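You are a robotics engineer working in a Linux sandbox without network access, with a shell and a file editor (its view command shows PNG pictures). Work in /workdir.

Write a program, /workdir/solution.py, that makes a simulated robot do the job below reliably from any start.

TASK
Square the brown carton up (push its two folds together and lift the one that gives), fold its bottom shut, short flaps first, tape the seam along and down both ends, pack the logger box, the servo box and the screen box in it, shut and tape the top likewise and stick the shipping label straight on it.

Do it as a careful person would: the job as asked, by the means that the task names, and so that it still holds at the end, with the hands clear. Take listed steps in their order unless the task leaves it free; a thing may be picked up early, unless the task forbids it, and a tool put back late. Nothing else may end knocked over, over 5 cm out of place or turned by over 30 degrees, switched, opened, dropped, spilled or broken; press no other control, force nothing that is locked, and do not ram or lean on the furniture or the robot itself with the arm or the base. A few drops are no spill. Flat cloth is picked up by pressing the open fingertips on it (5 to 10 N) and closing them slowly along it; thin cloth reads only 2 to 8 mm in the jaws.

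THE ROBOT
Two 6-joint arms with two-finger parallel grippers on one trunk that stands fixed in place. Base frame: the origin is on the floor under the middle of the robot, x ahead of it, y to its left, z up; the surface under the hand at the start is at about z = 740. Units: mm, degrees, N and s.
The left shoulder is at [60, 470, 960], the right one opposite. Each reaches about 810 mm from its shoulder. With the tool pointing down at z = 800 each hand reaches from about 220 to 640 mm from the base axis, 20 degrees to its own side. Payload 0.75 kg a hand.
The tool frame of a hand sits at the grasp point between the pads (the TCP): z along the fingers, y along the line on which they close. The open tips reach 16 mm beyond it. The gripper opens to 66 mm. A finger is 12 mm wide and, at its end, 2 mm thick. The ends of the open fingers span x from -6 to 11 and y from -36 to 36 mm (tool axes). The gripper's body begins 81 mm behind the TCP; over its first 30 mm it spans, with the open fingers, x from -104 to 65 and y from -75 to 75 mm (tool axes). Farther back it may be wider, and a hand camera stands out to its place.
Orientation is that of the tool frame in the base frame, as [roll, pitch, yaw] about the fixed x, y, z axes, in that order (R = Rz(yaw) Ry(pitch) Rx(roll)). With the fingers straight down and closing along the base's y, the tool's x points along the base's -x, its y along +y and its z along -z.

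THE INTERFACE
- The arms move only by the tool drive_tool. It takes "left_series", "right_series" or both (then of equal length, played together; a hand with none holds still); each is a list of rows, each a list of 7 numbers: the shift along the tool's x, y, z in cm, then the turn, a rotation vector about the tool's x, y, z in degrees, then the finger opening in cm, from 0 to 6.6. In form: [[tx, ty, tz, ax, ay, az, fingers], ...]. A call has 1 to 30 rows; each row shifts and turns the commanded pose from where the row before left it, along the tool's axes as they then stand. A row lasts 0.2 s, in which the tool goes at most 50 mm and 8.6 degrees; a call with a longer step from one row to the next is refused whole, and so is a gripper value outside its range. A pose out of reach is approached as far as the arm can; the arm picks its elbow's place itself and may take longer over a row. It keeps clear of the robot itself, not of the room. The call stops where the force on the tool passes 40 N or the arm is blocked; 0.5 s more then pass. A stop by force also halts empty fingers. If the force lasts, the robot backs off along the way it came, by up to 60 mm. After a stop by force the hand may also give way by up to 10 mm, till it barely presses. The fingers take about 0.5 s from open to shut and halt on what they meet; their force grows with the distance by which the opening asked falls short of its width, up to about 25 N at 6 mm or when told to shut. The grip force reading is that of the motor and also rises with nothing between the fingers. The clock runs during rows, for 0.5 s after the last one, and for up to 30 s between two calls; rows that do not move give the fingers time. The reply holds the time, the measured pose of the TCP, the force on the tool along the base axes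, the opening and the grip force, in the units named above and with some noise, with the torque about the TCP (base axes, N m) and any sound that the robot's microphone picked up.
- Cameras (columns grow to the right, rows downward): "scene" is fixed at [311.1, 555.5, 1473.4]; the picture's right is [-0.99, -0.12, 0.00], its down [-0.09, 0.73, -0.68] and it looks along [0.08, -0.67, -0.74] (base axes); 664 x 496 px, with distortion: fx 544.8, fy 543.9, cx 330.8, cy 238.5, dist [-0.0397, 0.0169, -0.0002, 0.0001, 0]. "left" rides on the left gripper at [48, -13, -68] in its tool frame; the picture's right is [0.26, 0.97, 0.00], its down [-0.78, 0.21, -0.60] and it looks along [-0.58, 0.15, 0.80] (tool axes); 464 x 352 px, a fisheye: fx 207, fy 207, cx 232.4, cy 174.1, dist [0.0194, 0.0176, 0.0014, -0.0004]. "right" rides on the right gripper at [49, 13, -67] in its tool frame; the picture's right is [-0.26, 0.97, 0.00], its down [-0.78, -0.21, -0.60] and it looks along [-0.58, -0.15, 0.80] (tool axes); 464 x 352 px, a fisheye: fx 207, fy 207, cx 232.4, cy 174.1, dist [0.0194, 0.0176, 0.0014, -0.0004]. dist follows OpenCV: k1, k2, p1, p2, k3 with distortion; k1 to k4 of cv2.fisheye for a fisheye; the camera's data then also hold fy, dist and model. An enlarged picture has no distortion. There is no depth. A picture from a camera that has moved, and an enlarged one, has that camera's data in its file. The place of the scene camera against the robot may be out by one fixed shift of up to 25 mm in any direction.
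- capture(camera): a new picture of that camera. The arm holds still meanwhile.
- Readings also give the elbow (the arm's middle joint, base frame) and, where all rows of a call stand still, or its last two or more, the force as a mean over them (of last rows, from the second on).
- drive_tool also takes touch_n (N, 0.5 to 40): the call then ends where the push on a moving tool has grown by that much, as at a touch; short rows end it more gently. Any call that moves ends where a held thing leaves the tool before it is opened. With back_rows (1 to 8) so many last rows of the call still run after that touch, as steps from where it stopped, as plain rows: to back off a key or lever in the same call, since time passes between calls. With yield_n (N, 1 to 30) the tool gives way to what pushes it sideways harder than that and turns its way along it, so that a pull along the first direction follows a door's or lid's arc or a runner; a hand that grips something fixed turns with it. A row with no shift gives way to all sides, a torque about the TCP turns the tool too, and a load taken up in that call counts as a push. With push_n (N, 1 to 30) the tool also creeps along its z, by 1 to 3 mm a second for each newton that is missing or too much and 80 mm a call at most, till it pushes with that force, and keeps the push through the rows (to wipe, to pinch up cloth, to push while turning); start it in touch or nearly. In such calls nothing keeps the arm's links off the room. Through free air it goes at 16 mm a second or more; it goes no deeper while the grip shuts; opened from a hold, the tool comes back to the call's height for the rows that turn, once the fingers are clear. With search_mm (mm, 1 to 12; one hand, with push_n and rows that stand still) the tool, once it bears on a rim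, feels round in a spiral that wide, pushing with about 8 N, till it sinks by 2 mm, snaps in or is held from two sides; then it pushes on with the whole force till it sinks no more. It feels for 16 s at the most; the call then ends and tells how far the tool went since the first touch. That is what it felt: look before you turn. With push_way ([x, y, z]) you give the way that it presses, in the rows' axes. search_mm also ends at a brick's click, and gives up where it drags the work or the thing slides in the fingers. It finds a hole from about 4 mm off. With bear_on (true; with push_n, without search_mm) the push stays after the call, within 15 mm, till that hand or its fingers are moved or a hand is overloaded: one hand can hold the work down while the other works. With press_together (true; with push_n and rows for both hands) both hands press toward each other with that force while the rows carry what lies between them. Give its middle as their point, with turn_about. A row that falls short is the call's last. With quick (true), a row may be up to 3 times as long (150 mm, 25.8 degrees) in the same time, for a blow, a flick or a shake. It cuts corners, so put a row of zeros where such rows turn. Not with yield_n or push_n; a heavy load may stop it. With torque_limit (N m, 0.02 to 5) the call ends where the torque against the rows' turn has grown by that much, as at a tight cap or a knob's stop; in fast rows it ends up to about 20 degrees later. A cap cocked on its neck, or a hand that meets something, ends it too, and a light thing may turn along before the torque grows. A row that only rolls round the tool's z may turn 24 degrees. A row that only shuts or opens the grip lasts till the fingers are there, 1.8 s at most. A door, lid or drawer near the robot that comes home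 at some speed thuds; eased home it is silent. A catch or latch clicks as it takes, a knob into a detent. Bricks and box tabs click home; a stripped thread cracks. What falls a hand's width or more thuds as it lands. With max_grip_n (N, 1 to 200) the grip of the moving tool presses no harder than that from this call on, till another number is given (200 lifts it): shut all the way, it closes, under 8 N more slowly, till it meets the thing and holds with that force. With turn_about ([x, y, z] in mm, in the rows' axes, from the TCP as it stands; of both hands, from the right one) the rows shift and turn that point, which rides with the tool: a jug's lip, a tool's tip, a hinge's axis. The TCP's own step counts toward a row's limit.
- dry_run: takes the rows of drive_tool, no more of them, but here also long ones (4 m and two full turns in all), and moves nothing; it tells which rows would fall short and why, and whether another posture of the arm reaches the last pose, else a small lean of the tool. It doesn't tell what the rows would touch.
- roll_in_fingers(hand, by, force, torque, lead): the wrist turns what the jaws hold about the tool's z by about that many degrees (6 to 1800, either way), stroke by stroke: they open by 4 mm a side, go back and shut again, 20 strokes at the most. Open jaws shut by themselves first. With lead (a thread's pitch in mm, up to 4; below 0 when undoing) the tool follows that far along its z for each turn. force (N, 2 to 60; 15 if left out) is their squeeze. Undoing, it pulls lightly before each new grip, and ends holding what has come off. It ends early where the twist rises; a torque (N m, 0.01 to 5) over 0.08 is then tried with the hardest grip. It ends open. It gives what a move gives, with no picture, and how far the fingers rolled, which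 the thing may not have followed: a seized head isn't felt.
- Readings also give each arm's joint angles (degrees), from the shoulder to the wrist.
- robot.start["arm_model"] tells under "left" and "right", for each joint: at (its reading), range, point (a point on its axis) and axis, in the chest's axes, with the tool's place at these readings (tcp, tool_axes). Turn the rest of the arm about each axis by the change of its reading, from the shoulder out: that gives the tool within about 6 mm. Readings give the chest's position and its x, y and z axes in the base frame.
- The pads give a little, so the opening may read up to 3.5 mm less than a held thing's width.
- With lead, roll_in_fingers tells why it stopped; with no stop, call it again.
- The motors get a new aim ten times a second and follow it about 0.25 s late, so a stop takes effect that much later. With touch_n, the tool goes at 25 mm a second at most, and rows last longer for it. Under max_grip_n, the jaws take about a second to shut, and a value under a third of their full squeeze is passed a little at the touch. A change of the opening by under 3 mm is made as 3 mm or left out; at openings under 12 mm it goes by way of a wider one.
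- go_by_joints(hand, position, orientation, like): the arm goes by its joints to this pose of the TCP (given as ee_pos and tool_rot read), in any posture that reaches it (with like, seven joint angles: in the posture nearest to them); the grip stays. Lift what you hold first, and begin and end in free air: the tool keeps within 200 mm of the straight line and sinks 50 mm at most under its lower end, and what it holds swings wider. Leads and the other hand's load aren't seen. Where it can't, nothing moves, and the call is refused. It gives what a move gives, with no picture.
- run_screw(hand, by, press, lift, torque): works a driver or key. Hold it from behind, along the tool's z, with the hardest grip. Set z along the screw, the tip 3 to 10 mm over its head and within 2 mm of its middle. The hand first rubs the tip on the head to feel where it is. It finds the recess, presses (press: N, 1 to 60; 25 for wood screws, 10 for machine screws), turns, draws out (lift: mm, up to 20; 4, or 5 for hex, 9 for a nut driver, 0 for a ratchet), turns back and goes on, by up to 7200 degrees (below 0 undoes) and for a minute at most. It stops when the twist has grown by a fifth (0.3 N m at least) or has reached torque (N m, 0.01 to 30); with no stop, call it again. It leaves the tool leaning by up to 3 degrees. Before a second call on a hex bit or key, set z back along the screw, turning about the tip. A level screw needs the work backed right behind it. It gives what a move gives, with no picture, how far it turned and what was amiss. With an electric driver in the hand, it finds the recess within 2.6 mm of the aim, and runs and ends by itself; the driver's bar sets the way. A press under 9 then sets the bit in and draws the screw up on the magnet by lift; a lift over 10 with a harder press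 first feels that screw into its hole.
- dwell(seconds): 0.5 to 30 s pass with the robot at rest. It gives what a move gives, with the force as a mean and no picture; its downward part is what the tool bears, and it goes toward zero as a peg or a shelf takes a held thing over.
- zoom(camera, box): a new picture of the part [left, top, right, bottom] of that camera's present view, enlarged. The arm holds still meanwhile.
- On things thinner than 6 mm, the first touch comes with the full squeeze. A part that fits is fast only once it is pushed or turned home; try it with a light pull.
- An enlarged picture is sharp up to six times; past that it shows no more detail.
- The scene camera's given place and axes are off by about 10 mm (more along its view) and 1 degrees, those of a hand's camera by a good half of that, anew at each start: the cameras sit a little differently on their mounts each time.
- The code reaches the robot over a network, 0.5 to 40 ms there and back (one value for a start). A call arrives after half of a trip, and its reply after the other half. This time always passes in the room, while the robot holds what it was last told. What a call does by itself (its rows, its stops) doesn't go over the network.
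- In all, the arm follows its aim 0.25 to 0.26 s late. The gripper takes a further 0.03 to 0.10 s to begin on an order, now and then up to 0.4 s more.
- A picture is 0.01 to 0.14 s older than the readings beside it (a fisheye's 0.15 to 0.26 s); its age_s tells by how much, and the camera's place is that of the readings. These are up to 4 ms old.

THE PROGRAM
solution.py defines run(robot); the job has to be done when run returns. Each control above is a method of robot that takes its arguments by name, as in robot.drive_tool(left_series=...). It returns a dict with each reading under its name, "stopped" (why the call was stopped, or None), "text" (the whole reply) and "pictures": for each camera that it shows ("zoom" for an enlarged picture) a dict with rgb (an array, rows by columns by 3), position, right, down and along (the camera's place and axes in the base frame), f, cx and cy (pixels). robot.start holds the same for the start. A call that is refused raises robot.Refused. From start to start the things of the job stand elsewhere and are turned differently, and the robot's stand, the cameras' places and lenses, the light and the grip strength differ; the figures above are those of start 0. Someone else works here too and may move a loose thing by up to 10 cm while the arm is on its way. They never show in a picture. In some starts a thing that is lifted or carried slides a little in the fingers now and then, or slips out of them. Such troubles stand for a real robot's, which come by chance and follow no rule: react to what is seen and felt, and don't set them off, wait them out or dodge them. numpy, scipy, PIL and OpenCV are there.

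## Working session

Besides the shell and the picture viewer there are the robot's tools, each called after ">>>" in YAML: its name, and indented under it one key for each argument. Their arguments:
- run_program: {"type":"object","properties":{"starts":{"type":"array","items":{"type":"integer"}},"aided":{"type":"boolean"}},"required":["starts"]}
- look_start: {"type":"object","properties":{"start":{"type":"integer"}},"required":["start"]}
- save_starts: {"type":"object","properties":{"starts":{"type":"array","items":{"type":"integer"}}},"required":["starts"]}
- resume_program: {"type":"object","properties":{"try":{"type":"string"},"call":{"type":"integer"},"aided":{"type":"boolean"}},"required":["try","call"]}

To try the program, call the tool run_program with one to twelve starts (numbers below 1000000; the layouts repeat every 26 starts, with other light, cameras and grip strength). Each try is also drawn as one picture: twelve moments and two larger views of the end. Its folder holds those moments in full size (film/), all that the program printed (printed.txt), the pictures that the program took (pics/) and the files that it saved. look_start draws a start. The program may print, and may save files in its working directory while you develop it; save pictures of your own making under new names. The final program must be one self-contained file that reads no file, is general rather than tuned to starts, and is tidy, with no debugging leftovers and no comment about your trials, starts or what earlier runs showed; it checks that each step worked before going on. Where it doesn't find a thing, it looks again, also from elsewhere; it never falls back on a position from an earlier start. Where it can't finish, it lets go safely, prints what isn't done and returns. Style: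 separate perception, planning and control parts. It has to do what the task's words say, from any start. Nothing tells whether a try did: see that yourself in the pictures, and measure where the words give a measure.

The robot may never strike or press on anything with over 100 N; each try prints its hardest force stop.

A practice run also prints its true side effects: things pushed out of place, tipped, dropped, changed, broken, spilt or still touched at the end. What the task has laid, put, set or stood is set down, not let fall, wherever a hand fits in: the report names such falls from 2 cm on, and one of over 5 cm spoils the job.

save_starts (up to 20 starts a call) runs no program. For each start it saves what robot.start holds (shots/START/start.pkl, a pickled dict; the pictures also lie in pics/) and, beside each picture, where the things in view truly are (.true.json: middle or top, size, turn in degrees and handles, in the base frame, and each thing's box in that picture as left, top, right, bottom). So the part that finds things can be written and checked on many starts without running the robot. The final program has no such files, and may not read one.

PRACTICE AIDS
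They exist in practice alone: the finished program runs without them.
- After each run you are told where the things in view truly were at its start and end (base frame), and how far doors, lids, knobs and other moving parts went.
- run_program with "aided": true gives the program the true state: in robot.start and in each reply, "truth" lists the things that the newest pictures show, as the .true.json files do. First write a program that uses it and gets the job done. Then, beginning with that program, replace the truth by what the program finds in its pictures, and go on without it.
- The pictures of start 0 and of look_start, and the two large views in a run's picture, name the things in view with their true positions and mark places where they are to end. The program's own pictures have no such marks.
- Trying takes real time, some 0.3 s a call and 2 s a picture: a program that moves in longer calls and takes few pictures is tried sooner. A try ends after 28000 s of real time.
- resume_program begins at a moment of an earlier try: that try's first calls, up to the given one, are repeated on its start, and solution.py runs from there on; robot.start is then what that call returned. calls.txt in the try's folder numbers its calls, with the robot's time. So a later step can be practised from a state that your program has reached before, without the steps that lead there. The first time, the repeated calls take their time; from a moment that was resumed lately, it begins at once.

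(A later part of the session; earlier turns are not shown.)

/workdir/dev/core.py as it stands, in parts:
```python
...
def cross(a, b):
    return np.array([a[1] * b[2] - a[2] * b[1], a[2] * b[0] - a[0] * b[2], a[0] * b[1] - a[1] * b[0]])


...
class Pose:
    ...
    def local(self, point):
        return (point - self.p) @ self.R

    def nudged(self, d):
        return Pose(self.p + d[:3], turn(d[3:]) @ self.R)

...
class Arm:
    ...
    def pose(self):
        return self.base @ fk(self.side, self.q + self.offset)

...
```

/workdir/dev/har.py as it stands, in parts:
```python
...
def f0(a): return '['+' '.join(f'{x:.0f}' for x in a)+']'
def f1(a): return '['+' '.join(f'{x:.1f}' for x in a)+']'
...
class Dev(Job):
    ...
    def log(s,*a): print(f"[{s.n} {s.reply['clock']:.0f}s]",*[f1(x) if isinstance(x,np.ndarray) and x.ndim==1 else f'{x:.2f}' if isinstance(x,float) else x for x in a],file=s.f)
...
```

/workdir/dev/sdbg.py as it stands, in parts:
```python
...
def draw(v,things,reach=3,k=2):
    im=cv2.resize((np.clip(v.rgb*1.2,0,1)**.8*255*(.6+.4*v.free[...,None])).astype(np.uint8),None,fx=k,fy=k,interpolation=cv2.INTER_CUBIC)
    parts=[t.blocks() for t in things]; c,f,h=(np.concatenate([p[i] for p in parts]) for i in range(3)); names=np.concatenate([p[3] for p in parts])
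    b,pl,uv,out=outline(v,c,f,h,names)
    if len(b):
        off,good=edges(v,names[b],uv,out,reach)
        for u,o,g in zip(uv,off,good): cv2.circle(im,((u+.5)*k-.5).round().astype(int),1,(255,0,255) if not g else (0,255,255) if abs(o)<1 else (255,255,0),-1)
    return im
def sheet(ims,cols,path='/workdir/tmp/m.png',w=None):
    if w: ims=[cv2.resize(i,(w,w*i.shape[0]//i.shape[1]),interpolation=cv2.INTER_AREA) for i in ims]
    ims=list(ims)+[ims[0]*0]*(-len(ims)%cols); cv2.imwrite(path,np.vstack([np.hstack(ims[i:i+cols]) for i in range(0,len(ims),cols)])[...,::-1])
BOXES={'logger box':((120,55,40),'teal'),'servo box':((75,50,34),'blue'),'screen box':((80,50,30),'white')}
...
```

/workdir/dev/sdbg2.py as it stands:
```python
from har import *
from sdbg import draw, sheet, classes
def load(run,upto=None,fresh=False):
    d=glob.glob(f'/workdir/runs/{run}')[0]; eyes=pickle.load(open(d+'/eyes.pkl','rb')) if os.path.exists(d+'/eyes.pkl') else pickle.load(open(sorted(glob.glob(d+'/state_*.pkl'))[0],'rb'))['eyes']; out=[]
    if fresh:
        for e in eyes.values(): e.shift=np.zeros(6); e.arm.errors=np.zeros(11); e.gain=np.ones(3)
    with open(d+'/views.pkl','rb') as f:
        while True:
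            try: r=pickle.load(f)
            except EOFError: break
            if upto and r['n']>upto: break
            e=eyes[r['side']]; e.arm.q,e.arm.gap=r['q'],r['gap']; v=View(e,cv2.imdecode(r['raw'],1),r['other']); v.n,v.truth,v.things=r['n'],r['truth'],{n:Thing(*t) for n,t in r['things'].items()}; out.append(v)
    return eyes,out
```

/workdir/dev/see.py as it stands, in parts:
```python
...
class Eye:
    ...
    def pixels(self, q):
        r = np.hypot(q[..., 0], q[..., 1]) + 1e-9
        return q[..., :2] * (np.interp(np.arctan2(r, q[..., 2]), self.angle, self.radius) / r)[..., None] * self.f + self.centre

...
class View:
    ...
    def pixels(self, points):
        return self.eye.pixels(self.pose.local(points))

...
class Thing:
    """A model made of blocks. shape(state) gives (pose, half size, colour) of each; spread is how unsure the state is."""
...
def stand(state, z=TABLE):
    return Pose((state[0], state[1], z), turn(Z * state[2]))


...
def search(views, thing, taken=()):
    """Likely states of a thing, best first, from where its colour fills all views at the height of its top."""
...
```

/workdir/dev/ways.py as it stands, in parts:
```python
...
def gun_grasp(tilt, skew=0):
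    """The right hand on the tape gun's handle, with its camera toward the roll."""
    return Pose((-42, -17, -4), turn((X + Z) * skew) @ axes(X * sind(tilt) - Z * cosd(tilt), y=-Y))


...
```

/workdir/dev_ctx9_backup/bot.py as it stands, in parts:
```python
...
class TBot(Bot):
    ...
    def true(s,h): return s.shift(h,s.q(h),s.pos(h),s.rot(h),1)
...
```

```bash
cd /workdir; for s in 56 55 52; do grep -E "left \[|  see " runs/113_start$s/log.txt | head -12 | cut -c1-200 | sed 's/fw\[.*u\([-0-9]\)/u\1/'; echo; done; python - <<'E'
import pickle,numpy as np
for i in (0,3,4,5,8):
    s=pickle.load(open(f'/workdir/shots/{i}/start.pkl','rb'))
    print(i,s['chest position'],np.round(s['chest axes'][0],4),s['arm_model']['right']['joints'][0]['point'] if 'joints' in s['arm_model']['right'] else list(s['arm_model']['right'])[:9])
E
```

```text
[66 75s] left [0.2 0.5 0.1 0.9 0.4 -0.1 0.0 -0.3 0.1 -0.0 -0.5] [2.6 0.6 -5.0 0.2 -0.2 -0.1] right [0.2 -0.2 -0.3 -2.0 3.5 -1.2 0.1 0.3 -1.7 -0.3 0.3] [-4.4 1.1 3.5 -0.2 -0.3 0.0]
[66 75s]   see carton [364.6 -73.6 -67.0 2.3] share 0.92 c[401.2 -138.4 746.4] u-66.1/-0.00 vz0.00 th2.0 bot 0 -0 0 0 top - - 0 -
[66 75s]   see label [615.9 -248.5 -18.3] share 0.86 err [-10.1 -6.5 -0.3] z815 t0
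[66 75s]   see tape gun [484.4 -478.3 348.4] share 0.81 err [-12.6 -4.3 -0.6] z769 t0
[66 75s]   see logger box [359.9 204.1 143.9] share 0.81 err [-5.1 -2.9 -1.1] z760 t0
[66 75s]   see servo box [569.3 113.6 88.2] share 0.85 err [-4.7 -5.4 -0.8] z757 t0
[66 75s]   see screen box [630.7 -97.6 45.5] share 0.77 err [-7.3 -7.6 -0.5] z755 t0
[66 75s] stage logger box left [370.0 430.0 760.0] room 44.53 tilt 0.00 2
[69 86s]   see logger box [360.6 202.9 143.9] share 0.93 err [-4.4 -4.1 -1.1] z760 t0
[85 108s]   see logger box [368.6 430.5 -7.6] share 1.00 err [-2.4 -3.5 -0.6] z760 t0
[85 108s] left []
[94 119s]   see carton [364.2 -73.3 -66.7 2.3] share 0.89 c[401.5 -138.4 746.2] u-66.2/-0.00 vz-0.00 th2.0 bot - -0 0 0 top 0 -0 - 0

[66 76s] left [-0.5 -0.2 -0.0 1.4 0.7 -1.4 1.1 0.9 0.6 0.1 0.0] [4.0 2.7 3.9 -0.1 -0.4 -0.0] right [0.5 -0.3 0.2 -1.1 -0.9 1.7 -1.0 -1.0 -1.1 0.1 0.2] [2.3 4.3 -11.9 0.0 -0.3 0.0]
[66 76s]   see carton [415.1 -155.0 -89.9 2.4] share 0.96 c[414.8 -230.0 746.4] u-90.0/0.00 vz0.00 th2.0 bot 0 -0 0 0 top 0 - 0 -
[66 76s]   see label [628.3 -379.7 -0.1] share 0.79 err [-1.7 0.3 -0.1] z815 t0
[66 76s]   see tape gun [448.3 -545.5 10.0] share 0.83 err [-0.7 0.5 -0.0] z769 t0
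[66 76s]   see logger box [556.2 28.1 167.2] share 0.83 err [0.2 0.1 0.2] z760 t0
[66 76s]   see servo box [569.4 125.4 64.7] share 0.65 err [0.4 0.4 0.7] z757 t0
[66 76s]   see screen box [626.8 -256.4 170.9] share 0.78 err [-0.2 -0.4 -0.1] z755 t0
[66 76s] stage logger box left [520.0 460.0 760.0] room 14.13 tilt 40.00 4
[69 87s]   see logger box [556.2 28.1 167.2] share 0.38 err [-50.8 5.1 1.2] z760 t0
[72 90s]   see logger box [606.9 22.7 166.3] share 0.94 err [-0.1 -0.3 0.3] z760 t0
[72 90s] left []
[81 102s]   see carton [415.8 -155.6 -89.8 2.4] share 0.93 c[415.0 -230.0 746.2] u-90.0/-0.00 vz-0.00 th2.0 bot - -0 0 0 top - -0 0 0

[66 76s] left [-0.3 0.1 0.0 1.3 -0.6 -5.1 -0.1 0.6 -0.6 -0.0 -0.2] [-3.0 -0.3 -1.2 0.1 -0.1 0.1] right [-0.6 0.6 -0.3 0.2 1.1 3.3 0.2 -0.8 -0.9 0.3 -0.3] [-2.2 4.4 1.5 -0.1 -0.1 0.1]
[66 76s]   see carton [325.1 -46.6 -94.7 2.3] share 0.92 c[318.3 -119.0 746.4] u-94.5/-0.00 vz-0.00 th2.0 bot - - 0 - top 0 -0 0 -
[66 76s]   see label [536.4 -325.2 2.8] share 0.92 err [-2.6 -3.2 -0.2] z815 t0
[66 76s]   see tape gun [454.4 -504.3 2.6] share 0.83 err [-3.6 -3.3 -0.4] z769 t0
[66 76s]   see logger box [544.4 141.2 62.5] share 0.83 err [2.4 -1.8 -0.5] z760 t0
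[66 76s]   see servo box [604.6 -200.2 50.2] share 0.83 err [-0.4 -4.2 -0.8] z757 t0
[66 76s]   see screen box [521.3 -34.3 74.1] share 0.60 err [1.3 -3.3 -0.9] z755 t0
[66 76s] left []
[74 92s]   see carton [324.7 -45.5 -94.7 2.3] share 0.93 c[318.2 -119.1 746.2] u-94.5/-0.00 vz0.00 th2.0 bot - -0 0 0 top 0 -0 0 0
[90 114s]   see carton [328.5 77.6 -90.6 2.6] share 0.99 c[325.5 4.7 746.3] u-89.7/-0.00 vz0.00 th2.0 bot -0 -0 0 0 top 0 - 0 0
[90 114s] stage logger box left [430.0 460.0 760.0] room 48.08 tilt 8.00 2
[95 122s]   see logger box [544.3 141.1 62.7] share 0.88 err [2.3 -1.9 -0.3] z760 t0

0 [-0.1, -0.1, 959.9] [1.e+00 4.e-04 0.e+00] ['at', 'range', 'point', 'axis', 'slides', 'tcp', 'tool_axes']
3 [0.1, -0.2, 960.1] [1. 0. 0.] ['at', 'range', 'point', 'axis', 'slides', 'tcp', 'tool_axes']
4 [0.1, -0.0, 960.1] [1. 0. 0.] ['at', 'range', 'point', 'axis', 'slides', 'tcp', 'tool_axes']
5 [0.0, 0.1, 960.0] [1. 0. 0.] ['at', 'range', 'point', 'axis', 'slides', 'tcp', 'tool_axes']
8 [-0.1, -0.0, 960.0] [1. 0. 0.] ['at', 'range', 'point', 'axis', 'slides', 'tcp', 'tool_axes']
```

```bash
cd /workdir; cat tmp/raw.py; python tmp/raw.py 113_start56:374,386,391,401 113_start55:399,410
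```

```text
import sys; sys.path.insert(0,'/workdir/dev')
from sdbg2 import *
ims=[]
for spec in sys.argv[1:]:
    run,ns=spec.split(':'); eyes,V=load(run)
    for n in ns.split(','):
        v=min(V,key=lambda v:abs(v.n-int(n))); im=np.uint8(np.clip(v.rgb*1.2,0,1)**.8*255); im=cv2.resize(im,None,fx=1.4,fy=1.4,interpolation=cv2.INTER_CUBIC); cv2.putText(im,f'{run} {v.n} {v.eye.arm.side}',(2,14),0,.5,(255,255,255)); ims.append(im)
sheet(ims,min(3,len(ims)),w=620)
```

View /workdir/tmp/m.png

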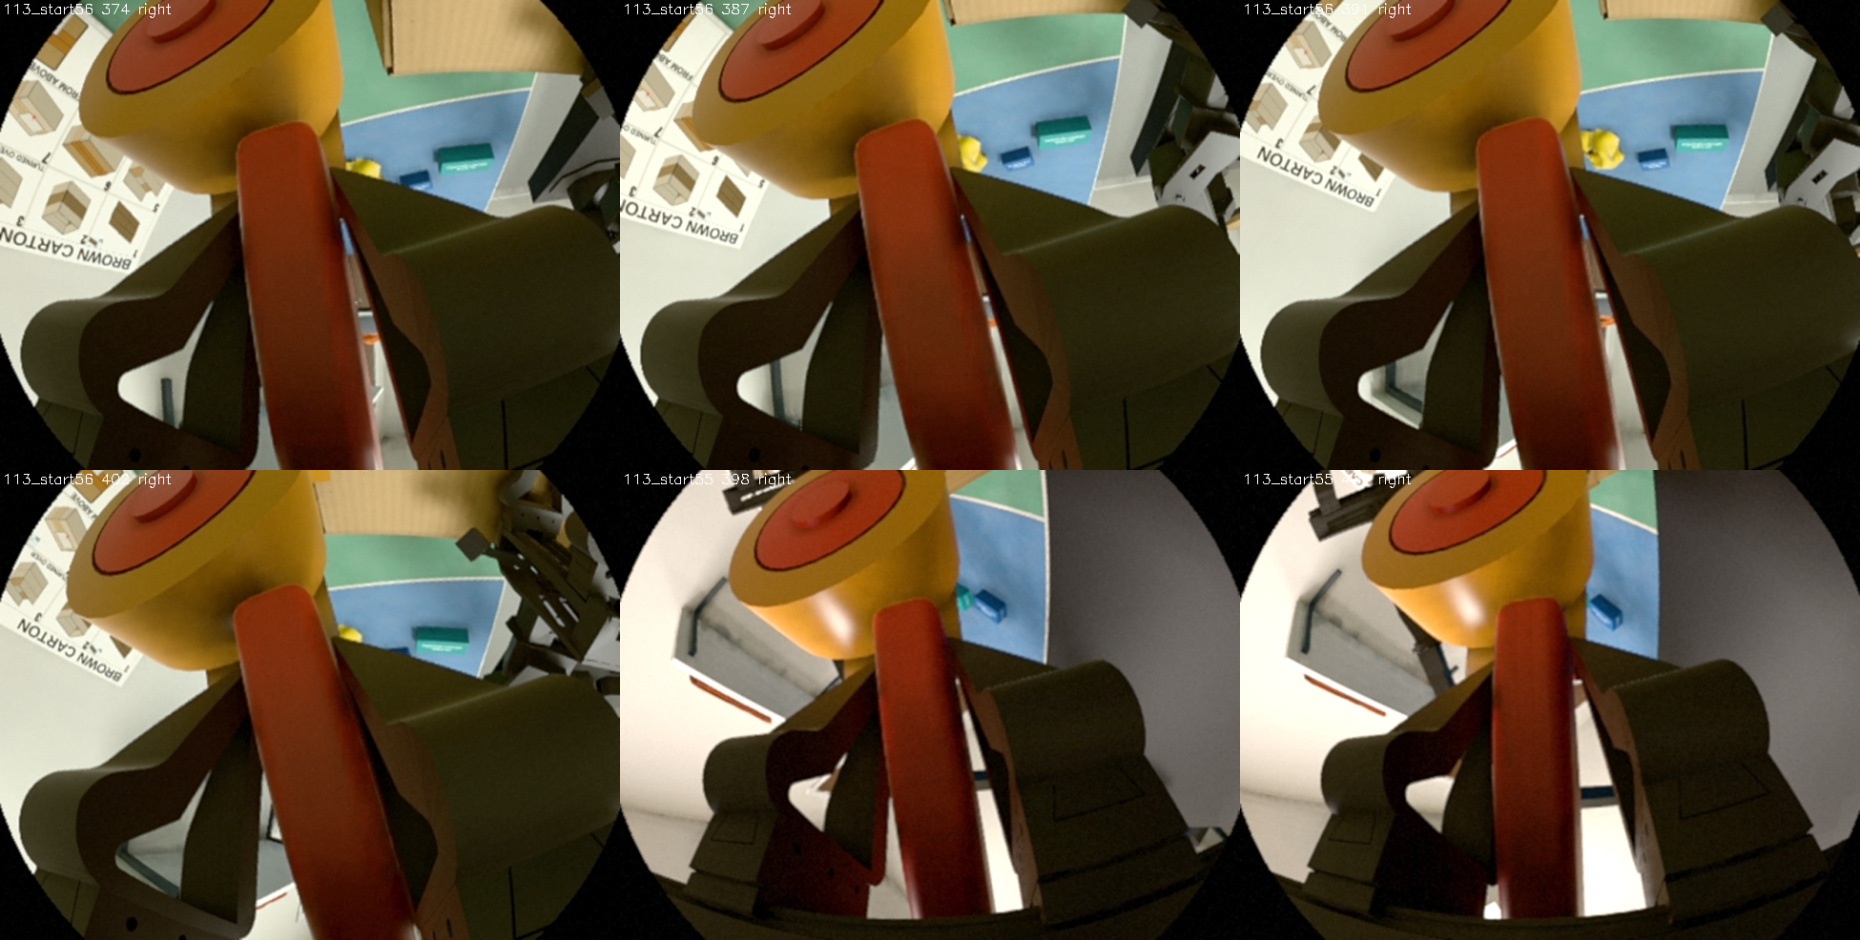

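```bash
cd /workdir; cat > tmp/tt.py <<'E'
"""table of taping passes: tt.py RUN"""
import sys,re,glob
for f in sorted(glob.glob(f'/workdir/runs/{sys.argv[1]}_start*/log.txt')):
    row=''; st=f.split('_start')[1][:-8]; last=None; snd=''
    for l in open(f):
        n=l[1:].split()[0]
        if 'gripped' in l or 'resumed' in l: 
            if row.count('|')>1: print(row)
            row=f'{st}@{n}'
        if '>> heard' in l: snd+=''.join(w[0] for w in l.split('heard:')[1].replace(',',' ').split())
        m=re.search(r'roll \[(.*?)\] \[(.*?)\] e \[(.*?)\] .* M \[(.*?)\] gap (\S+)',l)
        if m: last=[[float(x) for x in g.split()] for g in m.groups()]
        m=re.search(r'gun d\[(.*?)\] pv(\d+) roller\[(.*?)\] ph(\d+)',l)
        if m and last and any(last[1]):
            row+=f" | {snd} F{max(map(abs,last[1])):.0f} M{abs(last[3][2]):.0f} g{last[4][0]:.0f} [{m[3]}] p{m[4]} v{m[2]}"; snd=''; last=None
        if re.search(r'\] tape [#.]',l): print(row,snd); print('      ',l.split()[-1]); row=snd=''
    if row.count('|'): print(row,snd)
E
python tmp/tt.py 113; python tmp/tt.py 112
```

```text
52@340 | r F9 M5 g22 [-8 115 -6] p84 v54 |  F16 M8 g23 [30 108 -1] p70 v55 | s F16 M2 g22 [30 -104 -3] p78 v49 |  F18 M8 g22 [18 -45 8] p14 v45 
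       ######........................#############...............###########
55@342 | r F9 M6 g22 [-6 127 -8] p80 v54 | rr F16 M0 g22 [5 49 13] p78 v54 | rrr F16 M0 g22 [6 -101 13] p79 v53 | rr F13 M9 g23 [15 -128 -68] p38 v43 s
       ###########################.................############.............
55@494 | r F6 M4 g22 [-1 126 -7] p82 v53 | rr F16 M0 g22 [5 50 13] p78 v53 | rrr F16 M0 g22 [5 -99 9] p79 v51 | rr F13 M10 g24 [15 -129 -68] p38 v43 s
       ########################################################.............
55@644 | r F9 M6 g22 [-6 126 -7] p82 v54 | rr F16 M0 g22 [6 49 13] p79 v53 | rrr F16 M0 g22 [7 -104 12] p79 v52 | rr F12 M9 g23 [16 -129 -68] p39 v43 s
       ########################################################..###########
55@1015 | rsr F6 M4 g22 [-4 126 -4] p82 v54 | rr F16 M0 g22 [8 47 12] p79 v53 | rrr F16 M1 g22 [7 -105 11] p80 v52 | rrsr F10 M8 g23 [12 -126 -64] p37 v46 s
       ############################............##################...........
55@1160 | rsr F6 M5 g22 [-2 126 -7] p82 v54 | rr F16 M1 g22 [8 48 13] p79 v52 | rrr F16 M0 g22 [10 -103 13] p79 v52 | rrsr F13 M10 g23 [12 -126 -61] p36 v45 s
       #####################################################################
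56@362 | r F10 M5 g22 [-11 113 -7] p83 v54 | r F16 M8 g23 [31 110 0] p69 v53 | s F16 M14 g30 [25 -36 29] p67 v51 
60@380 | r F9 M6 g22 [-6 119 -5] p83 v54 | r F16 M8 g23 [31 119 -1] p68 v54 | s F16 M17 g28 [18 -22 33] p66 v54 
65@459 | r F8 M6 g22 [-1 125 -4] p82 v54 | rr F16 M0 g22 [5 52 14] p78 v54 | rrr F16 M1 g22 [5 -99 14] p78 v54 | sr F14 M11 g23 [12 -131 -66] p37 v45 s
       ####.........#############################################...........
65@608 | r F7 M6 g22 [-4 125 -5] p82 v54 | rr F16 M0 g22 [5 53 14] p78 v53 | rrrr F16 M0 g22 [3 -98 13] p78 v53 |  F12 M10 g23 [10 -132 -69] p38 v45 s
       ####.........########################################################
65@762 | r F8 M6 g22 [-4 126 -6] p82 v53 | rr F16 M0 g22 [5 52 14] p78 v53 | rrr F16 M0 g22 [6 -98 14] p78 v52 | rr F12 M10 g23 [12 -129 -66] p38 v43 s
       #####################################################################
65@1129 | rsr F8 M4 g22 [-3 127 -5] p82 v54 | rr F16 M0 g22 [6 51 13] p78 v53 | rrr F16 M0 g22 [4 -98 14] p78 v54 | rrsr F13 M10 g23 [4 -127 -62] p36 v47 s
       ##########################################################...........
65@1279 | rsr F11 M6 g23 [-5 126 -7] p80 v54 | rr F16 M0 g22 [4 47 14] p79 v54 | rrr F16 M0 g22 [4 -99 12] p79 v53 | rrsr F11 M10 g23 [6 -129 -66] p38 v45 s
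       #############################....#########################...........
65@1430 | rsr F10 M6 g23 [-6 126 -5] p80 v54 | rr F16 M0 g22 [5 51 13] p78 v54 | rrr F16 M1 g22 [7 -100 14] p79 v54 | rrsr F9 M7 g23 [8 -128 -63] p36 v46 s
       #####################################################################
39@401 | r F11 M7 g24 [-4 125 -7] p79 v52 | rr F16 M1 g22 [6 52 14] p78 v53 | rrrr F16 M1 g22 [7 -100 13] p78 v52 | rrr F14 M8 g26 [24 -133 -72] p41 v43 s
       #####################################################################
```

```bash
cd /workdir; ls runs/113_start56/pics | grep -E "(scene|zoom).png" | tr '\n' ' '; python - <<'E'
import cv2,glob,numpy as np
ims=[]
for st in (56,52):
    fs=sorted(glob.glob(f'/workdir/runs/113_start{st}/pics/*_zoom.png'))[:1]
    sc=[f for f in sorted(glob.glob(f'/workdir/runs/113_start{st}/pics/*_scene.png')) if f<fs[0]]
    for f in sc[-4:-2]:
        im=cv2.imread(f); ims.append((f,im))
    ims.append((fs[0],cv2.imread(fs[0])))
out=[]
for f,im in ims:
    if 'scene' in f: im=im[60:330,130:490]
    im=cv2.resize(im,(620,465),interpolation=cv2.INTER_CUBIC); cv2.putText(im,f[18:],(2,14),0,.5,(255,0,255)); out.append(im)
cv2.imwrite('/workdir/tmp/m.png',np.vstack([np.hstack(out[:3]),np.hstack(out[3:])]))
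E
```

```text
000_scene.png 414_scene.png 421_scene.png 432_scene.png 438_scene.png 447_scene.png 448_scene.png 449_zoom.png 461_scene.png 
```

View /workdir/tmp/m.png

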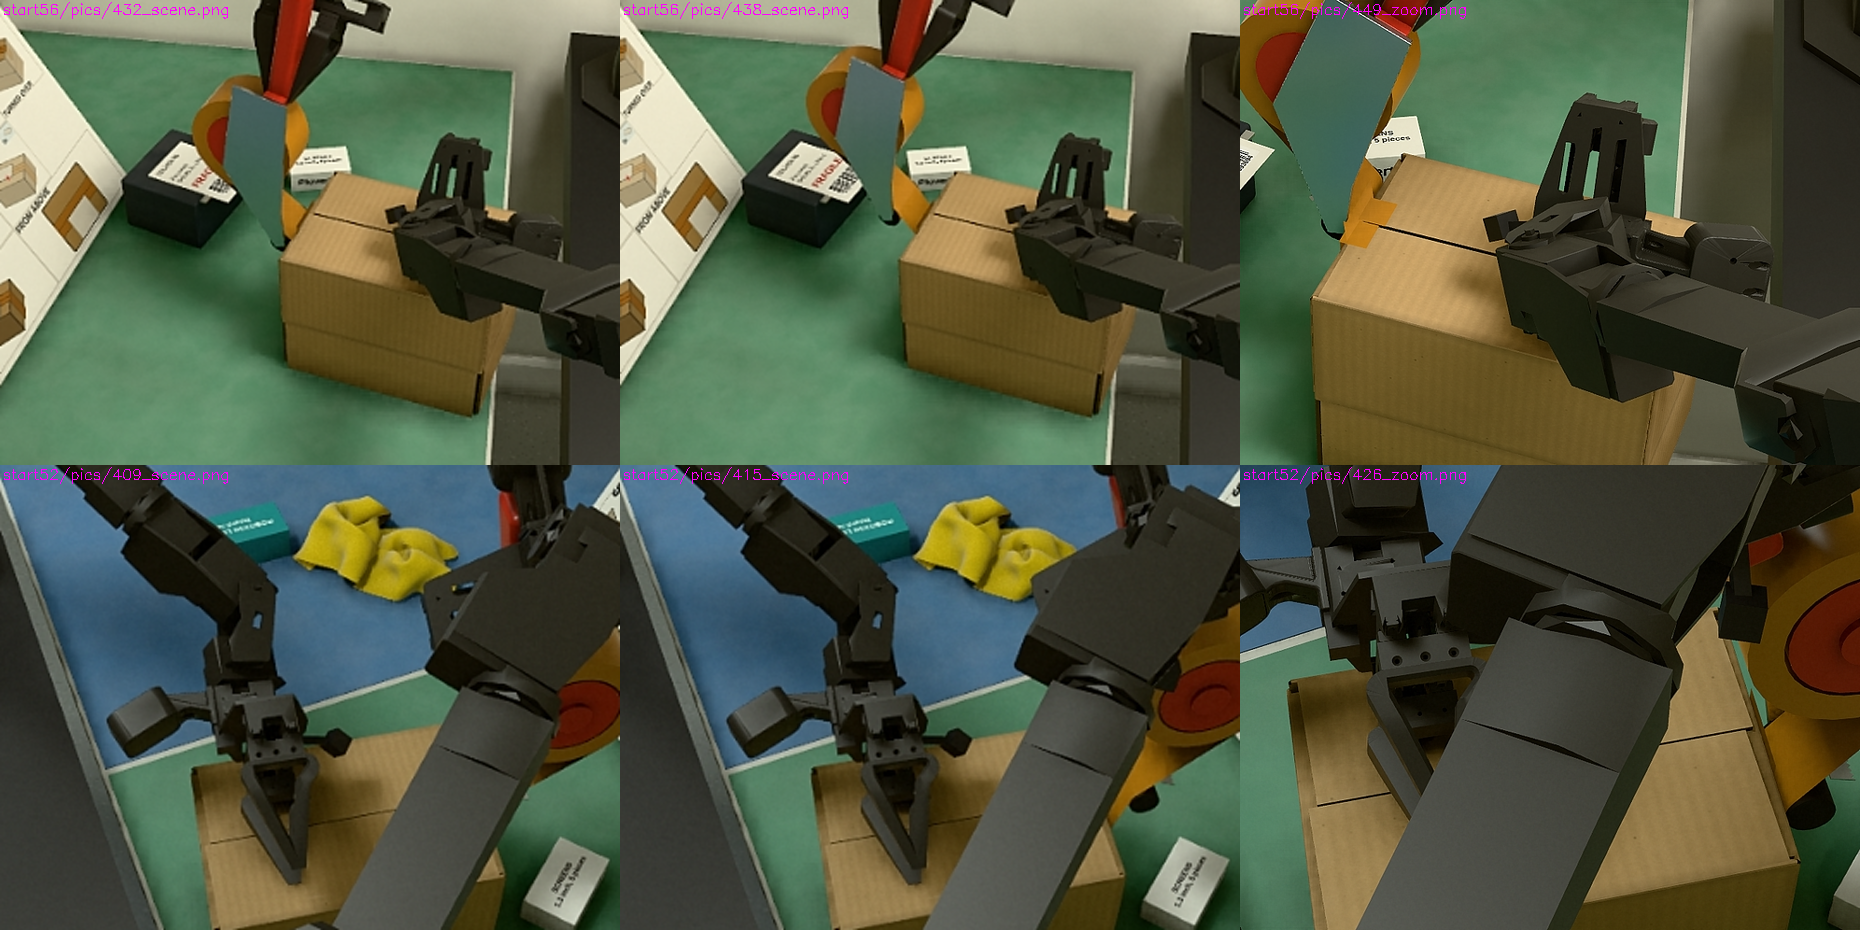

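```bash
cd /workdir; cat dev/sdbg2.py; cat > tmp/q3.py <<'E'
import sys,re; sys.path.insert(0,'/workdir/dev')
from sdbg2 import *
for run in sys.argv[1:]:
    eyes,V=load(run)
    f=sorted(glob.glob(f'/workdir/runs/{run}/state_gun*.pkl'),key=os.path.getmtime)[0]; S=pickle.load(open(f,'rb')); n0=int(re.search(r'gun(\d+)',f)[1])
    sc=S['scene']; c=sc['carton']; top=stand(c.state,c.level+45.5)
    for v in [v for v in V if n0-3<=v.n<n0+50 and v.eye.arm.side=='right']:
        t=Thing(partial(held_gun_shape,v.tool,S['gun']),np.zeros(6),(6,1,6,3,10,5)); fit([v],[t],(40,30,20,12,8,5,3,2),slop=SLOP/100)
        G=v.tool@Pose().nudged(t.state)@S['gun']; r0=G.at(ROLLER); rc=v.pose.local(r0)
        T=[Thing(x.shape,x.state,x.spread*0+1e-3) for n,x in sc.things.items() if n in('carton',*BOXES)]
        sh=fit([v],T,(20,14,10,6,4,3,2),slop=vec(3,3,3,3,3,3),around=[t])
        print(run,v.n,'roller',f0(top.local(r0)),'->',f0(top.local(v.pose.at(rc))),'slop',f1(v.slop[:3]@top.R),f1(v.slop[3:]@v.tool.R),f1(sh),f0(v.q))
E
python tmp/q3.py 113_start56 113_start52 113_start55
```

```text
from har import *
from sdbg import draw, sheet, classes
def load(run,upto=None,fresh=False):
    d=glob.glob(f'/workdir/runs/{run}')[0]; eyes=pickle.load(open(d+'/eyes.pkl','rb')) if os.path.exists(d+'/eyes.pkl') else pickle.load(open(sorted(glob.glob(d+'/state_*.pkl'))[0],'rb'))['eyes']; out=[]
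    if fresh:
        for e in eyes.values(): e.shift=np.zeros(6); e.arm.errors=np.zeros(11); e.gain=np.ones(3)
    with open(d+'/views.pkl','rb') as f:
        while True:
            try: r=pickle.load(f)
            except EOFError: break
            if upto and r['n']>upto: break
            e=eyes[r['side']]; e.arm.q,e.arm.gap=r['q'],r['gap']; v=View(e,cv2.imdecode(r['raw'],1),r['other']); v.n,v.truth,v.things=r['n'],r['truth'],{n:Thing(*t) for n,t in r['things'].items()}; out.append(v)
    return eyes,out
113_start56 367 roller [438 359 35] -> [438 359 35] slop [-0.0 0.0 -0.0] [0.0 0.0 0.0] [0.0 0.0 0.0 0.0] [2 -13 134 -25 15 -144]
113_start56 369 roller [439 359 35] -> [439 359 35] slop [-0.0 0.0 -0.0] [0.0 0.0 0.0] [0.0 0.0 0.0 0.0] [2 -13 134 -25 15 -144]
113_start56 374 roller [2 137 -58] -> [1 141 -57] slop [-1.1 5.2 1.2] [-0.5 0.1 -0.1] [1.0 0.6 0.0 0.0] [35 25 68 23 52 -49]
113_start56 376 roller [2 138 -58] -> [1 141 -57] slop [-1.3 5.3 1.3] [-0.6 0.1 -0.1] [1.0 0.6 0.0 0.0] [35 25 68 23 52 -49]
113_start56 387 roller [-10 113 -7] -> [-12 111 -6] slop [-2.3 -0.6 0.7] [-0.3 0.1 0.4] [0.9 0.6 0.7 0.0] [38 23 62 22 59 -42]
113_start56 391 roller [1 131 15] -> [-2 129 15] slop [-2.4 -0.5 0.7] [-0.4 0.1 0.3] [0.9 0.5 0.7 0.0] [39 20 63 16 57 -43]
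113_start56 393 roller [1 131 15] -> [-2 129 15] slop [-2.4 -0.5 0.6] [-0.3 0.1 0.2] [0.9 0.5 0.7 0.0] [39 20 63 16 57 -43]
113_start56 402 roller [31 110 0] -> [28 108 1] slop [-2.9 -0.2 1.3] [-0.4 0.1 0.2] [1.0 0.8 0.0 0.0] [44 10 79 9 51 -40]
113_start56 416 roller [31 -45 33] -> [31 -46 33] slop [0.3 -0.5 -0.0] [-0.2 -0.2 0.2] [0.0 0.9 0.3 0.0] [66 -1 91 -10 48 -14]
113_start52 345 roller [448 323 27] -> [447 322 24] slop [-2.8 -1.3 -0.6] [-0.3 -0.4 0.5] [0.5 0.0 0.5 0.5] [-15 -18 138 34 21 131]
113_start52 347 roller [448 324 28] -> [447 322 26] slop [-2.7 -1.2 -0.6] [-0.3 -0.4 0.5] [0.6 0.0 0.5 0.5] [-15 -18 138 34 21 131]
113_start52 354 roller [2 129 -52] -> [1 131 -52] slop [-0.6 4.5 0.2] [-0.6 -0.1 -0.2] [0.9 0.9 0.0 0.0] [36 28 62 23 60 -55]
113_start52 356 roller [2 129 -53] -> [1 131 -52] slop [-0.5 4.4 0.2] [-0.6 -0.1 -0.2] [0.9 0.8 0.0 0.0] [36 28 62 23 60 -55]
113_start52 365 roller [-8 115 -7] -> [-9 114 -7] slop [-0.6 -0.2 0.0] [-0.4 -0.1 0.1] [1.0 0.8 0.0 0.0] [39 26 57 19 65 -47]
113_start52 369 roller [-0 130 15] -> [-1 132 16] slop [-0.5 3.7 0.4] [-0.7 -0.1 0.1] [1.0 0.8 0.0 0.0] [40 22 58 14 63 -48]
113_start52 371 roller [-1 131 16] -> [-2 132 16] slop [-0.5 3.8 0.5] [-0.8 -0.1 0.0] [1.0 0.8 0.0 0.0] [40 22 59 14 63 -48]
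113_start52 380 roller [30 109 -1] -> [27 108 0] slop [-1.8 -0.0 1.0] [-0.3 -0.1 -0.2] [1.0 0.8 0.0 0.0] [45 12 77 6 55 -44]
113_start52 394 roller [28 -102 -5] -> [33 -91 -4] slop [0.4 3.4 0.0] [4.9 1.6 6.9] [0.8 0.0 0.0 0.0] [69 1 91 -7 53 -13]
113_start55 347 roller [465 333 26] -> [466 333 25] slop [0.2 0.0 -0.1] [0.0 -0.2 0.1] [0.8 0.0 0.0 0.0] [-31 -12 134 52 36 101]
113_start55 349 roller [465 334 26] -> [464 335 27] slop [0.0 0.3 -0.0] [0.1 0.4 -0.2] [0.7 0.0 0.0 0.0] [-31 -12 133 52 36 101]
113_start55 355 roller [1 138 -56] -> [1 139 -56] slop [-0.0 1.1 -0.1] [-0.1 -0.1 -0.3] [1.0 0.0 0.6 0.0] [34 29 59 25 64 -53]
113_start55 357 roller [1 137 -55] -> [1 138 -55] slop [0.1 1.2 -0.1] [-0.1 -0.1 -0.3] [1.0 0.0 0.7 0.0] [34 29 59 25 64 -53]
113_start55 369 roller [-6 127 -8] -> [-6 126 -8] slop [-0.2 0.1 0.1] [-0.1 -0.0 -0.2] [0.7 0.8 0.6 0.0] [36 28 52 23 72 -47]
113_start55 373 roller [-0 132 15] -> [-1 133 15] slop [-0.2 1.0 0.2] [-0.2 -0.0 -0.2] [0.9 0.9 0.6 0.0] [38 24 54 18 69 -48]
113_start55 375 roller [-0 132 15] -> [-1 133 16] slop [-0.1 0.8 0.1] [-0.1 -0.1 -0.1] [0.9 0.9 0.6 0.0] [38 24 54 18 70 -48]
113_start55 383 roller [5 49 13] -> [5 47 13] slop [-0.1 0.0 0.0] [-0.3 0.0 0.2] [0.2 0.4 0.6 0.0] [46 12 73 15 61 -41]
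113_start55 394 roller [6 -101 14] -> [5 -100 15] slop [0.0 0.2 0.0] [-0.0 -0.3 -0.7] [0.5 0.0 0.2 0.0] [66 -0 88 0 55 -18]
113_start55 398 roller [14 -141 2] -> [14 -141 2] slop [0.6 0.0 0.2] [-0.1 -0.0 0.1] [0.4 0.5 0.8 0.0] [109 13 99 -68 72 34]
```

```bash
cd /workdir; python - <<'E'
import json,glob
for i in range(26):
    for f in glob.glob(f'/workdir/shots/{i}/pics/*.true.json'):
        k=[k for k in json.load(open(f))['things'] if 'gun' in k['name']]
        if k: print(i,k[0]['size'],end='; '); break
E
cat dev/sdbg.py | head -30; cat tmp/g2.py
```

```text
0 [307.0, 125.0, 58.0]; 1 [307.0, 125.0, 58.0]; 2 [307.0, 125.0, 58.0]; 3 [307.0, 125.0, 58.0]; 4 [307.0, 125.0, 58.0]; 5 [307.0, 125.0, 58.0]; 6 [307.0, 125.0, 58.0]; 7 [307.0, 125.0, 58.0]; 9 [307.0, 125.0, 58.0]; 10 [307.0, 125.0, 58.0]; 11 [307.0, 125.0, 58.0]; 12 [307.0, 125.0, 58.0]; 13 [307.0, 125.0, 58.0]; 15 [307.0, 125.0, 58.0]; 17 [307.0, 125.0, 58.0]; 19 [307.0, 125.0, 58.0]; 21 [307.0, 125.0, 58.0]; 23 [307.0, 125.0, 58.0]; 24 [307.0, 125.0, 58.0]; 25 [307.0, 125.0, 58.0]; from see import *
import pickle
np.set_printoptions(precision=2,suppress=True,linewidth=200)
def draw(v,things,reach=3,k=2):
    im=cv2.resize((np.clip(v.rgb*1.2,0,1)**.8*255*(.6+.4*v.free[...,None])).astype(np.uint8),None,fx=k,fy=k,interpolation=cv2.INTER_CUBIC)
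    parts=[t.blocks() for t in things]; c,f,h=(np.concatenate([p[i] for p in parts]) for i in range(3)); names=np.concatenate([p[3] for p in parts])
    b,pl,uv,out=outline(v,c,f,h,names)
    if len(b):
        off,good=edges(v,names[b],uv,out,reach)
        for u,o,g in zip(uv,off,good): cv2.circle(im,((u+.5)*k-.5).round().astype(int),1,(255,0,255) if not g else (0,255,255) if abs(o)<1 else (255,255,0),-1)
    return im
def sheet(ims,cols,path='/workdir/tmp/m.png',w=None):
    if w: ims=[cv2.resize(i,(w,w*i.shape[0]//i.shape[1]),interpolation=cv2.INTER_AREA) for i in ims]
    ims=list(ims)+[ims[0]*0]*(-len(ims)%cols); cv2.imwrite(path,np.vstack([np.hstack(ims[i:i+cols]) for i in range(0,len(ims),cols)])[...,::-1])
BOXES={'logger box':((120,55,40),'teal'),'servo box':((75,50,34),'blue'),'screen box':((80,50,30),'white')}
def true_things(T):
    a=vec(*T['brown carton back wall']['pivot'])-vec(*T['brown carton left wall']['centre'])
    out=[Thing(lying_carton,[*T['brown carton']['centre'][:2],atand(a[1],a[0]),2],[50,50,20,.3])]
    for n,(size,k) in BOXES.items():
        t=T[n]; out.append(Thing(partial(box_shape,size,k),[*t['centre'][:2],t['yaw']+90*(t['size'][1]>t['size'][0])],[50,50,20]))
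    return out
def load_set(st):
    D=pickle.load(open(f'/workdir/runs/007_start{st}/calib.pkl','rb')); views=[]; eyes={}
    for h in SIDES:
        d=[x for x in D['data'] if x['h']==h]; arm=Arm(h,d[0]['r']); e=eyes[h]=Eye(arm,d[0]['pic']); e.balance([x['pic']['rgb'] for x in d[:6]])
        for x in d: arm.read(x['r']); views.append(View(e,x['pic']['rgb']))
    return D['truth'],eyes,views
PAL=dict(mat=(0,90,0),dark=(40,40,40),card=(200,150,90),teal=(0,255,255),blue=(0,0,255),white=(255,255,255),roll=(255,120,0),red=(255,0,0))
def classes(v):
    im=np.full(v.rgb.shape,110,np.uint8)
import sys; sys.path.insert(0,'/workdir/dev')
from sdbg2 import *
def G(pv,s,x=-42,z=-4): return Pose((x,-17,z),axes(X*sind(pv)-Z*cosd(pv),y=s*Y))
eyes,V=load('109_start39'); ims=[]
for v in V:
    if v.n<350:
        t=v.things['tape gun']; t.shape=gun_shape; sh=fit([v],[t],(6,4,3,2)); print(v.n,t.state,sh,v.truth['red tape gun']['centre'],v.truth['red tape gun']['yaw'])
    else:
        e=G(49,-1).inv(); t=Thing(partial(held_gun_shape,v.tool,e),np.zeros(6),(6,2,6,6,10,8))
        t0=time.time(); sh=fit([v],[t],(40,30,20,12,8,5,3,2),slop=SLOP*.01); J=Pose().nudged(t.state)@e
        k=v.truth['red tape gun']; h=J.R@vec(-92,-17,0)
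        print(v.n,t.state,sh,'c',J.p,'true',v.tool.local(vec(*k['centre'])),'h',J.at(-92,-17,0),v.tool.local(vec(*k['handles'][0])),'pv',atand(-h[2],abs(h[0])),'roller',J.at(ROLLER),round(time.time()-t0,1))
    ims.append(draw(v,[t]))
sheet(ims,3,w=600)
```

```bash
cd /workdir; cat > tmp/q4.py <<'E'
import sys,re; sys.path.insert(0,'/workdir/dev')
from sdbg2 import *
ims=[]
for run in sys.argv[1:]:
    eyes,V=load(run)
    f=sorted(glob.glob(f'/workdir/runs/{run}/state_gun*.pkl'),key=os.path.getmtime)[0]; S=pickle.load(open(f,'rb')); n0=int(re.search(r'gun(\d+)',f)[1])
    print(run,f1(eyes['right'].shift))
    for k,v in enumerate([v for v in V if n0-3<=v.n<n0+30 and v.eye.arm.side=='right'][::2]):
        e=gun_grasp(54).inv()
        t=Thing(partial(held_gun_shape,v.tool,e),np.zeros(6),(6,1,6,3,10,5)); sh=fit([v],[t],(40,30,20,12,8,5,3,2),slop=SLOP/100)
        J=Pose().nudged(t.state)@e; T=v.truth.get('red tape gun')
        C=fit.last['cov'][:6,:6]; Jr=np.c_[np.eye(3),np.radians(np.cross(np.eye(3),J.at(ROLLER))).T]
        print(' ',v.n,f1(t.state),f1(sh),'roller',f1(J.at(ROLLER)),'sd',f1(np.sqrt(np.diag(Jr@C@Jr.T))),'c',f0(J.p),T and f0(v.tool.local(vec(*T['centre']))),'h',f0(J.at(-92,-17,0)),T and f0(v.tool.local(vec(*T['handles'][0]))))
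        if k==1: ims.append(draw(v,[t])[:,100:760])
sheet(ims,3,w=620)
E
python tmp/q4.py 113_start56 113_start52 113_start55
```

```text
113_start56 [-4.4 1.1 3.5 -0.2 -0.3 0.0]
  367 [1.7 0.7 -7.4 -3.0 1.1 -0.1] [0.8] roller [115.9 42.1 135.0] sd [0.7 0.5 0.6] c [30 -15 25] [38 -24 38] h [-25 -2 -50] [-19 -6 -37]
  374 [1.7 -0.4 -6.4 -3.0 1.1 0.3] [0.8] roller [115.7 41.7 136.0] sd [0.6 0.6 0.6] c [30 -16 26] [25 -22 35] h [-25 -3 -49] [-32 -5 -39]
  387 [2.0 0.4 -6.6 -0.4 0.9 -1.8] [0.8] roller [116.8 31.9 137.8] sd [0.7 0.6 0.6] c [30 -17 25] [25 -24 35] h [-25 1 -49] [-30 -1 -39]
  393 [2.4 -0.2 -5.5 -2.4 1.2 0.3] [0.8] roller [116.7 40.5 137.0] sd [0.7 0.6 0.6] c [31 -16 26] [27 -22 37] h [-25 -2 -48] [-30 -5 -38]
113_start52 [-2.2 4.4 1.5 -0.1 -0.1 0.1]
  345 [1.0 0.3 -2.0 -0.8 0.1 -0.4] [0.8] roller [112.8 35.8 143.9] sd [0.5 0.8 0.7] c [29 -16 30] [32 -21 34] h [-25 -0 -45] [-24 -3 -41]
  354 [1.0 -0.3 -5.9 -3.2 -0.5 -0.0] [0.7] roller [111.2 41.8 139.4] sd [0.6 0.7 0.6] c [29 -16 27] [25 -15 35] h [-25 -3 -49] [-31 2 -40]
  365 [1.2 0.3 -6.0 -1.6 -0.5 -1.4] [0.7] roller [112.2 35.6 140.5] sd [0.5 0.6 0.6] c [28 -16 26] [26 -17 35] h [-25 -0 -49] [-30 4 -40]
  371 [1.4 -0.2 -5.7 -2.6 -0.6 -0.6] [0.6] roller [111.7 39.4 140.2] sd [0.7 0.7 0.6] c [29 -16 27] [26 -16 35] h [-24 -2 -49] [-30 3 -40]
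113_start55 [2.3 4.3 -11.9 0.0 -0.3 0.0]
  347 [1.8 1.0 -0.0 0.3 0.4 -0.6] [0.8] roller [114.4 33.0 146.0] sd [0.5 0.4 0.5] c [30 -16 31] [29 -18 31] h [-25 2 -43] [-27 -2 -44]
  355 [1.5 -0.0 0.8 0.3 0.5 -0.1] [0.8] roller [114.1 33.1 146.6] sd [0.5 0.6 0.6] c [30 -17 32] [29 -18 32] h [-25 0 -42] [-28 0 -42]
  369 [2.1 1.4 1.8 5.0 0.4 -2.9] [0.9] roller [115.9 16.8 149.6] sd [0.4 0.3 0.4] c [29 -20 32] [28 -20 32] h [-24 6 -41] [-27 6 -42]
  375 [2.4 0.4 2.9 1.4 0.5 -0.4] [0.8] roller [115.3 30.2 149.2] sd [0.5 0.4 0.5] c [31 -17 34] [30 -18 34] h [-24 2 -40] [-27 0 -40]
```

View /workdir/tmp/m.png

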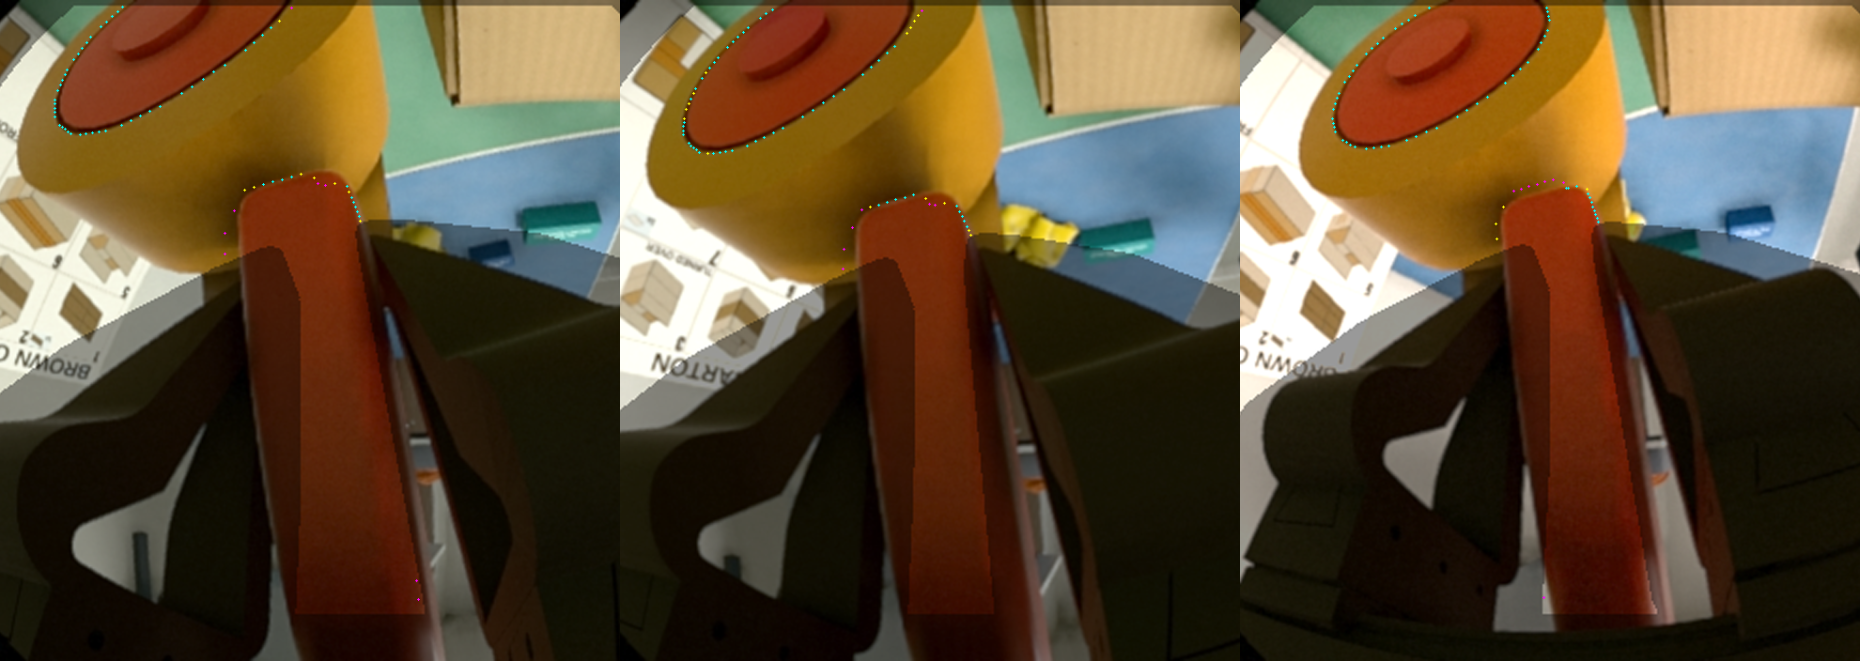

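```bash
cd /workdir; cat > tmp/tv.py <<'E'
"""views of the tape checks, cropped: tv.py RUN[:k,k]"""
import sys,re; sys.path.insert(0,'/workdir/dev')
from sdbg2 import *
ims=[]
for spec in sys.argv[1:]:
    run=spec.split(':')[0]; eyes,V=load(run)
    ns=[int(l[1:].split()[0]) for l in open(glob.glob(f'/workdir/runs/{run}')[0]+'/log.txt') if '] TAPE' in l]
    if ':' in spec: ns=[ns[int(k)] for k in spec.split(':')[1].split(',')]
    for n in ns:
        for v in [v for v in V if v.n<=n][-int(os.environ.get('K',2)):]:
            c=v.things['carton']; top=stand(c.state,c.level+45.5); uv=v.pixels(top.at(0,0,-30)).astype(int)
            im=np.uint8(np.clip(v.rgb*1.2,0,1)**.8*255); im=cv2.getRectSubPix(im,(180,150),tuple(map(float,uv))); im=cv2.resize(im,None,fx=1.7,fy=1.7,interpolation=cv2.INTER_CUBIC)
            cv2.putText(im,f'{run[9:]} {v.n} {v.eye.arm.side}',(2,14),0,.5,(255,0,255)); ims.append(im)
sheet(ims,min(6,len(ims)))
E
python tmp/tv.py 113_start55 113_start65:0,1,3,4
```

```text
(no output)
```

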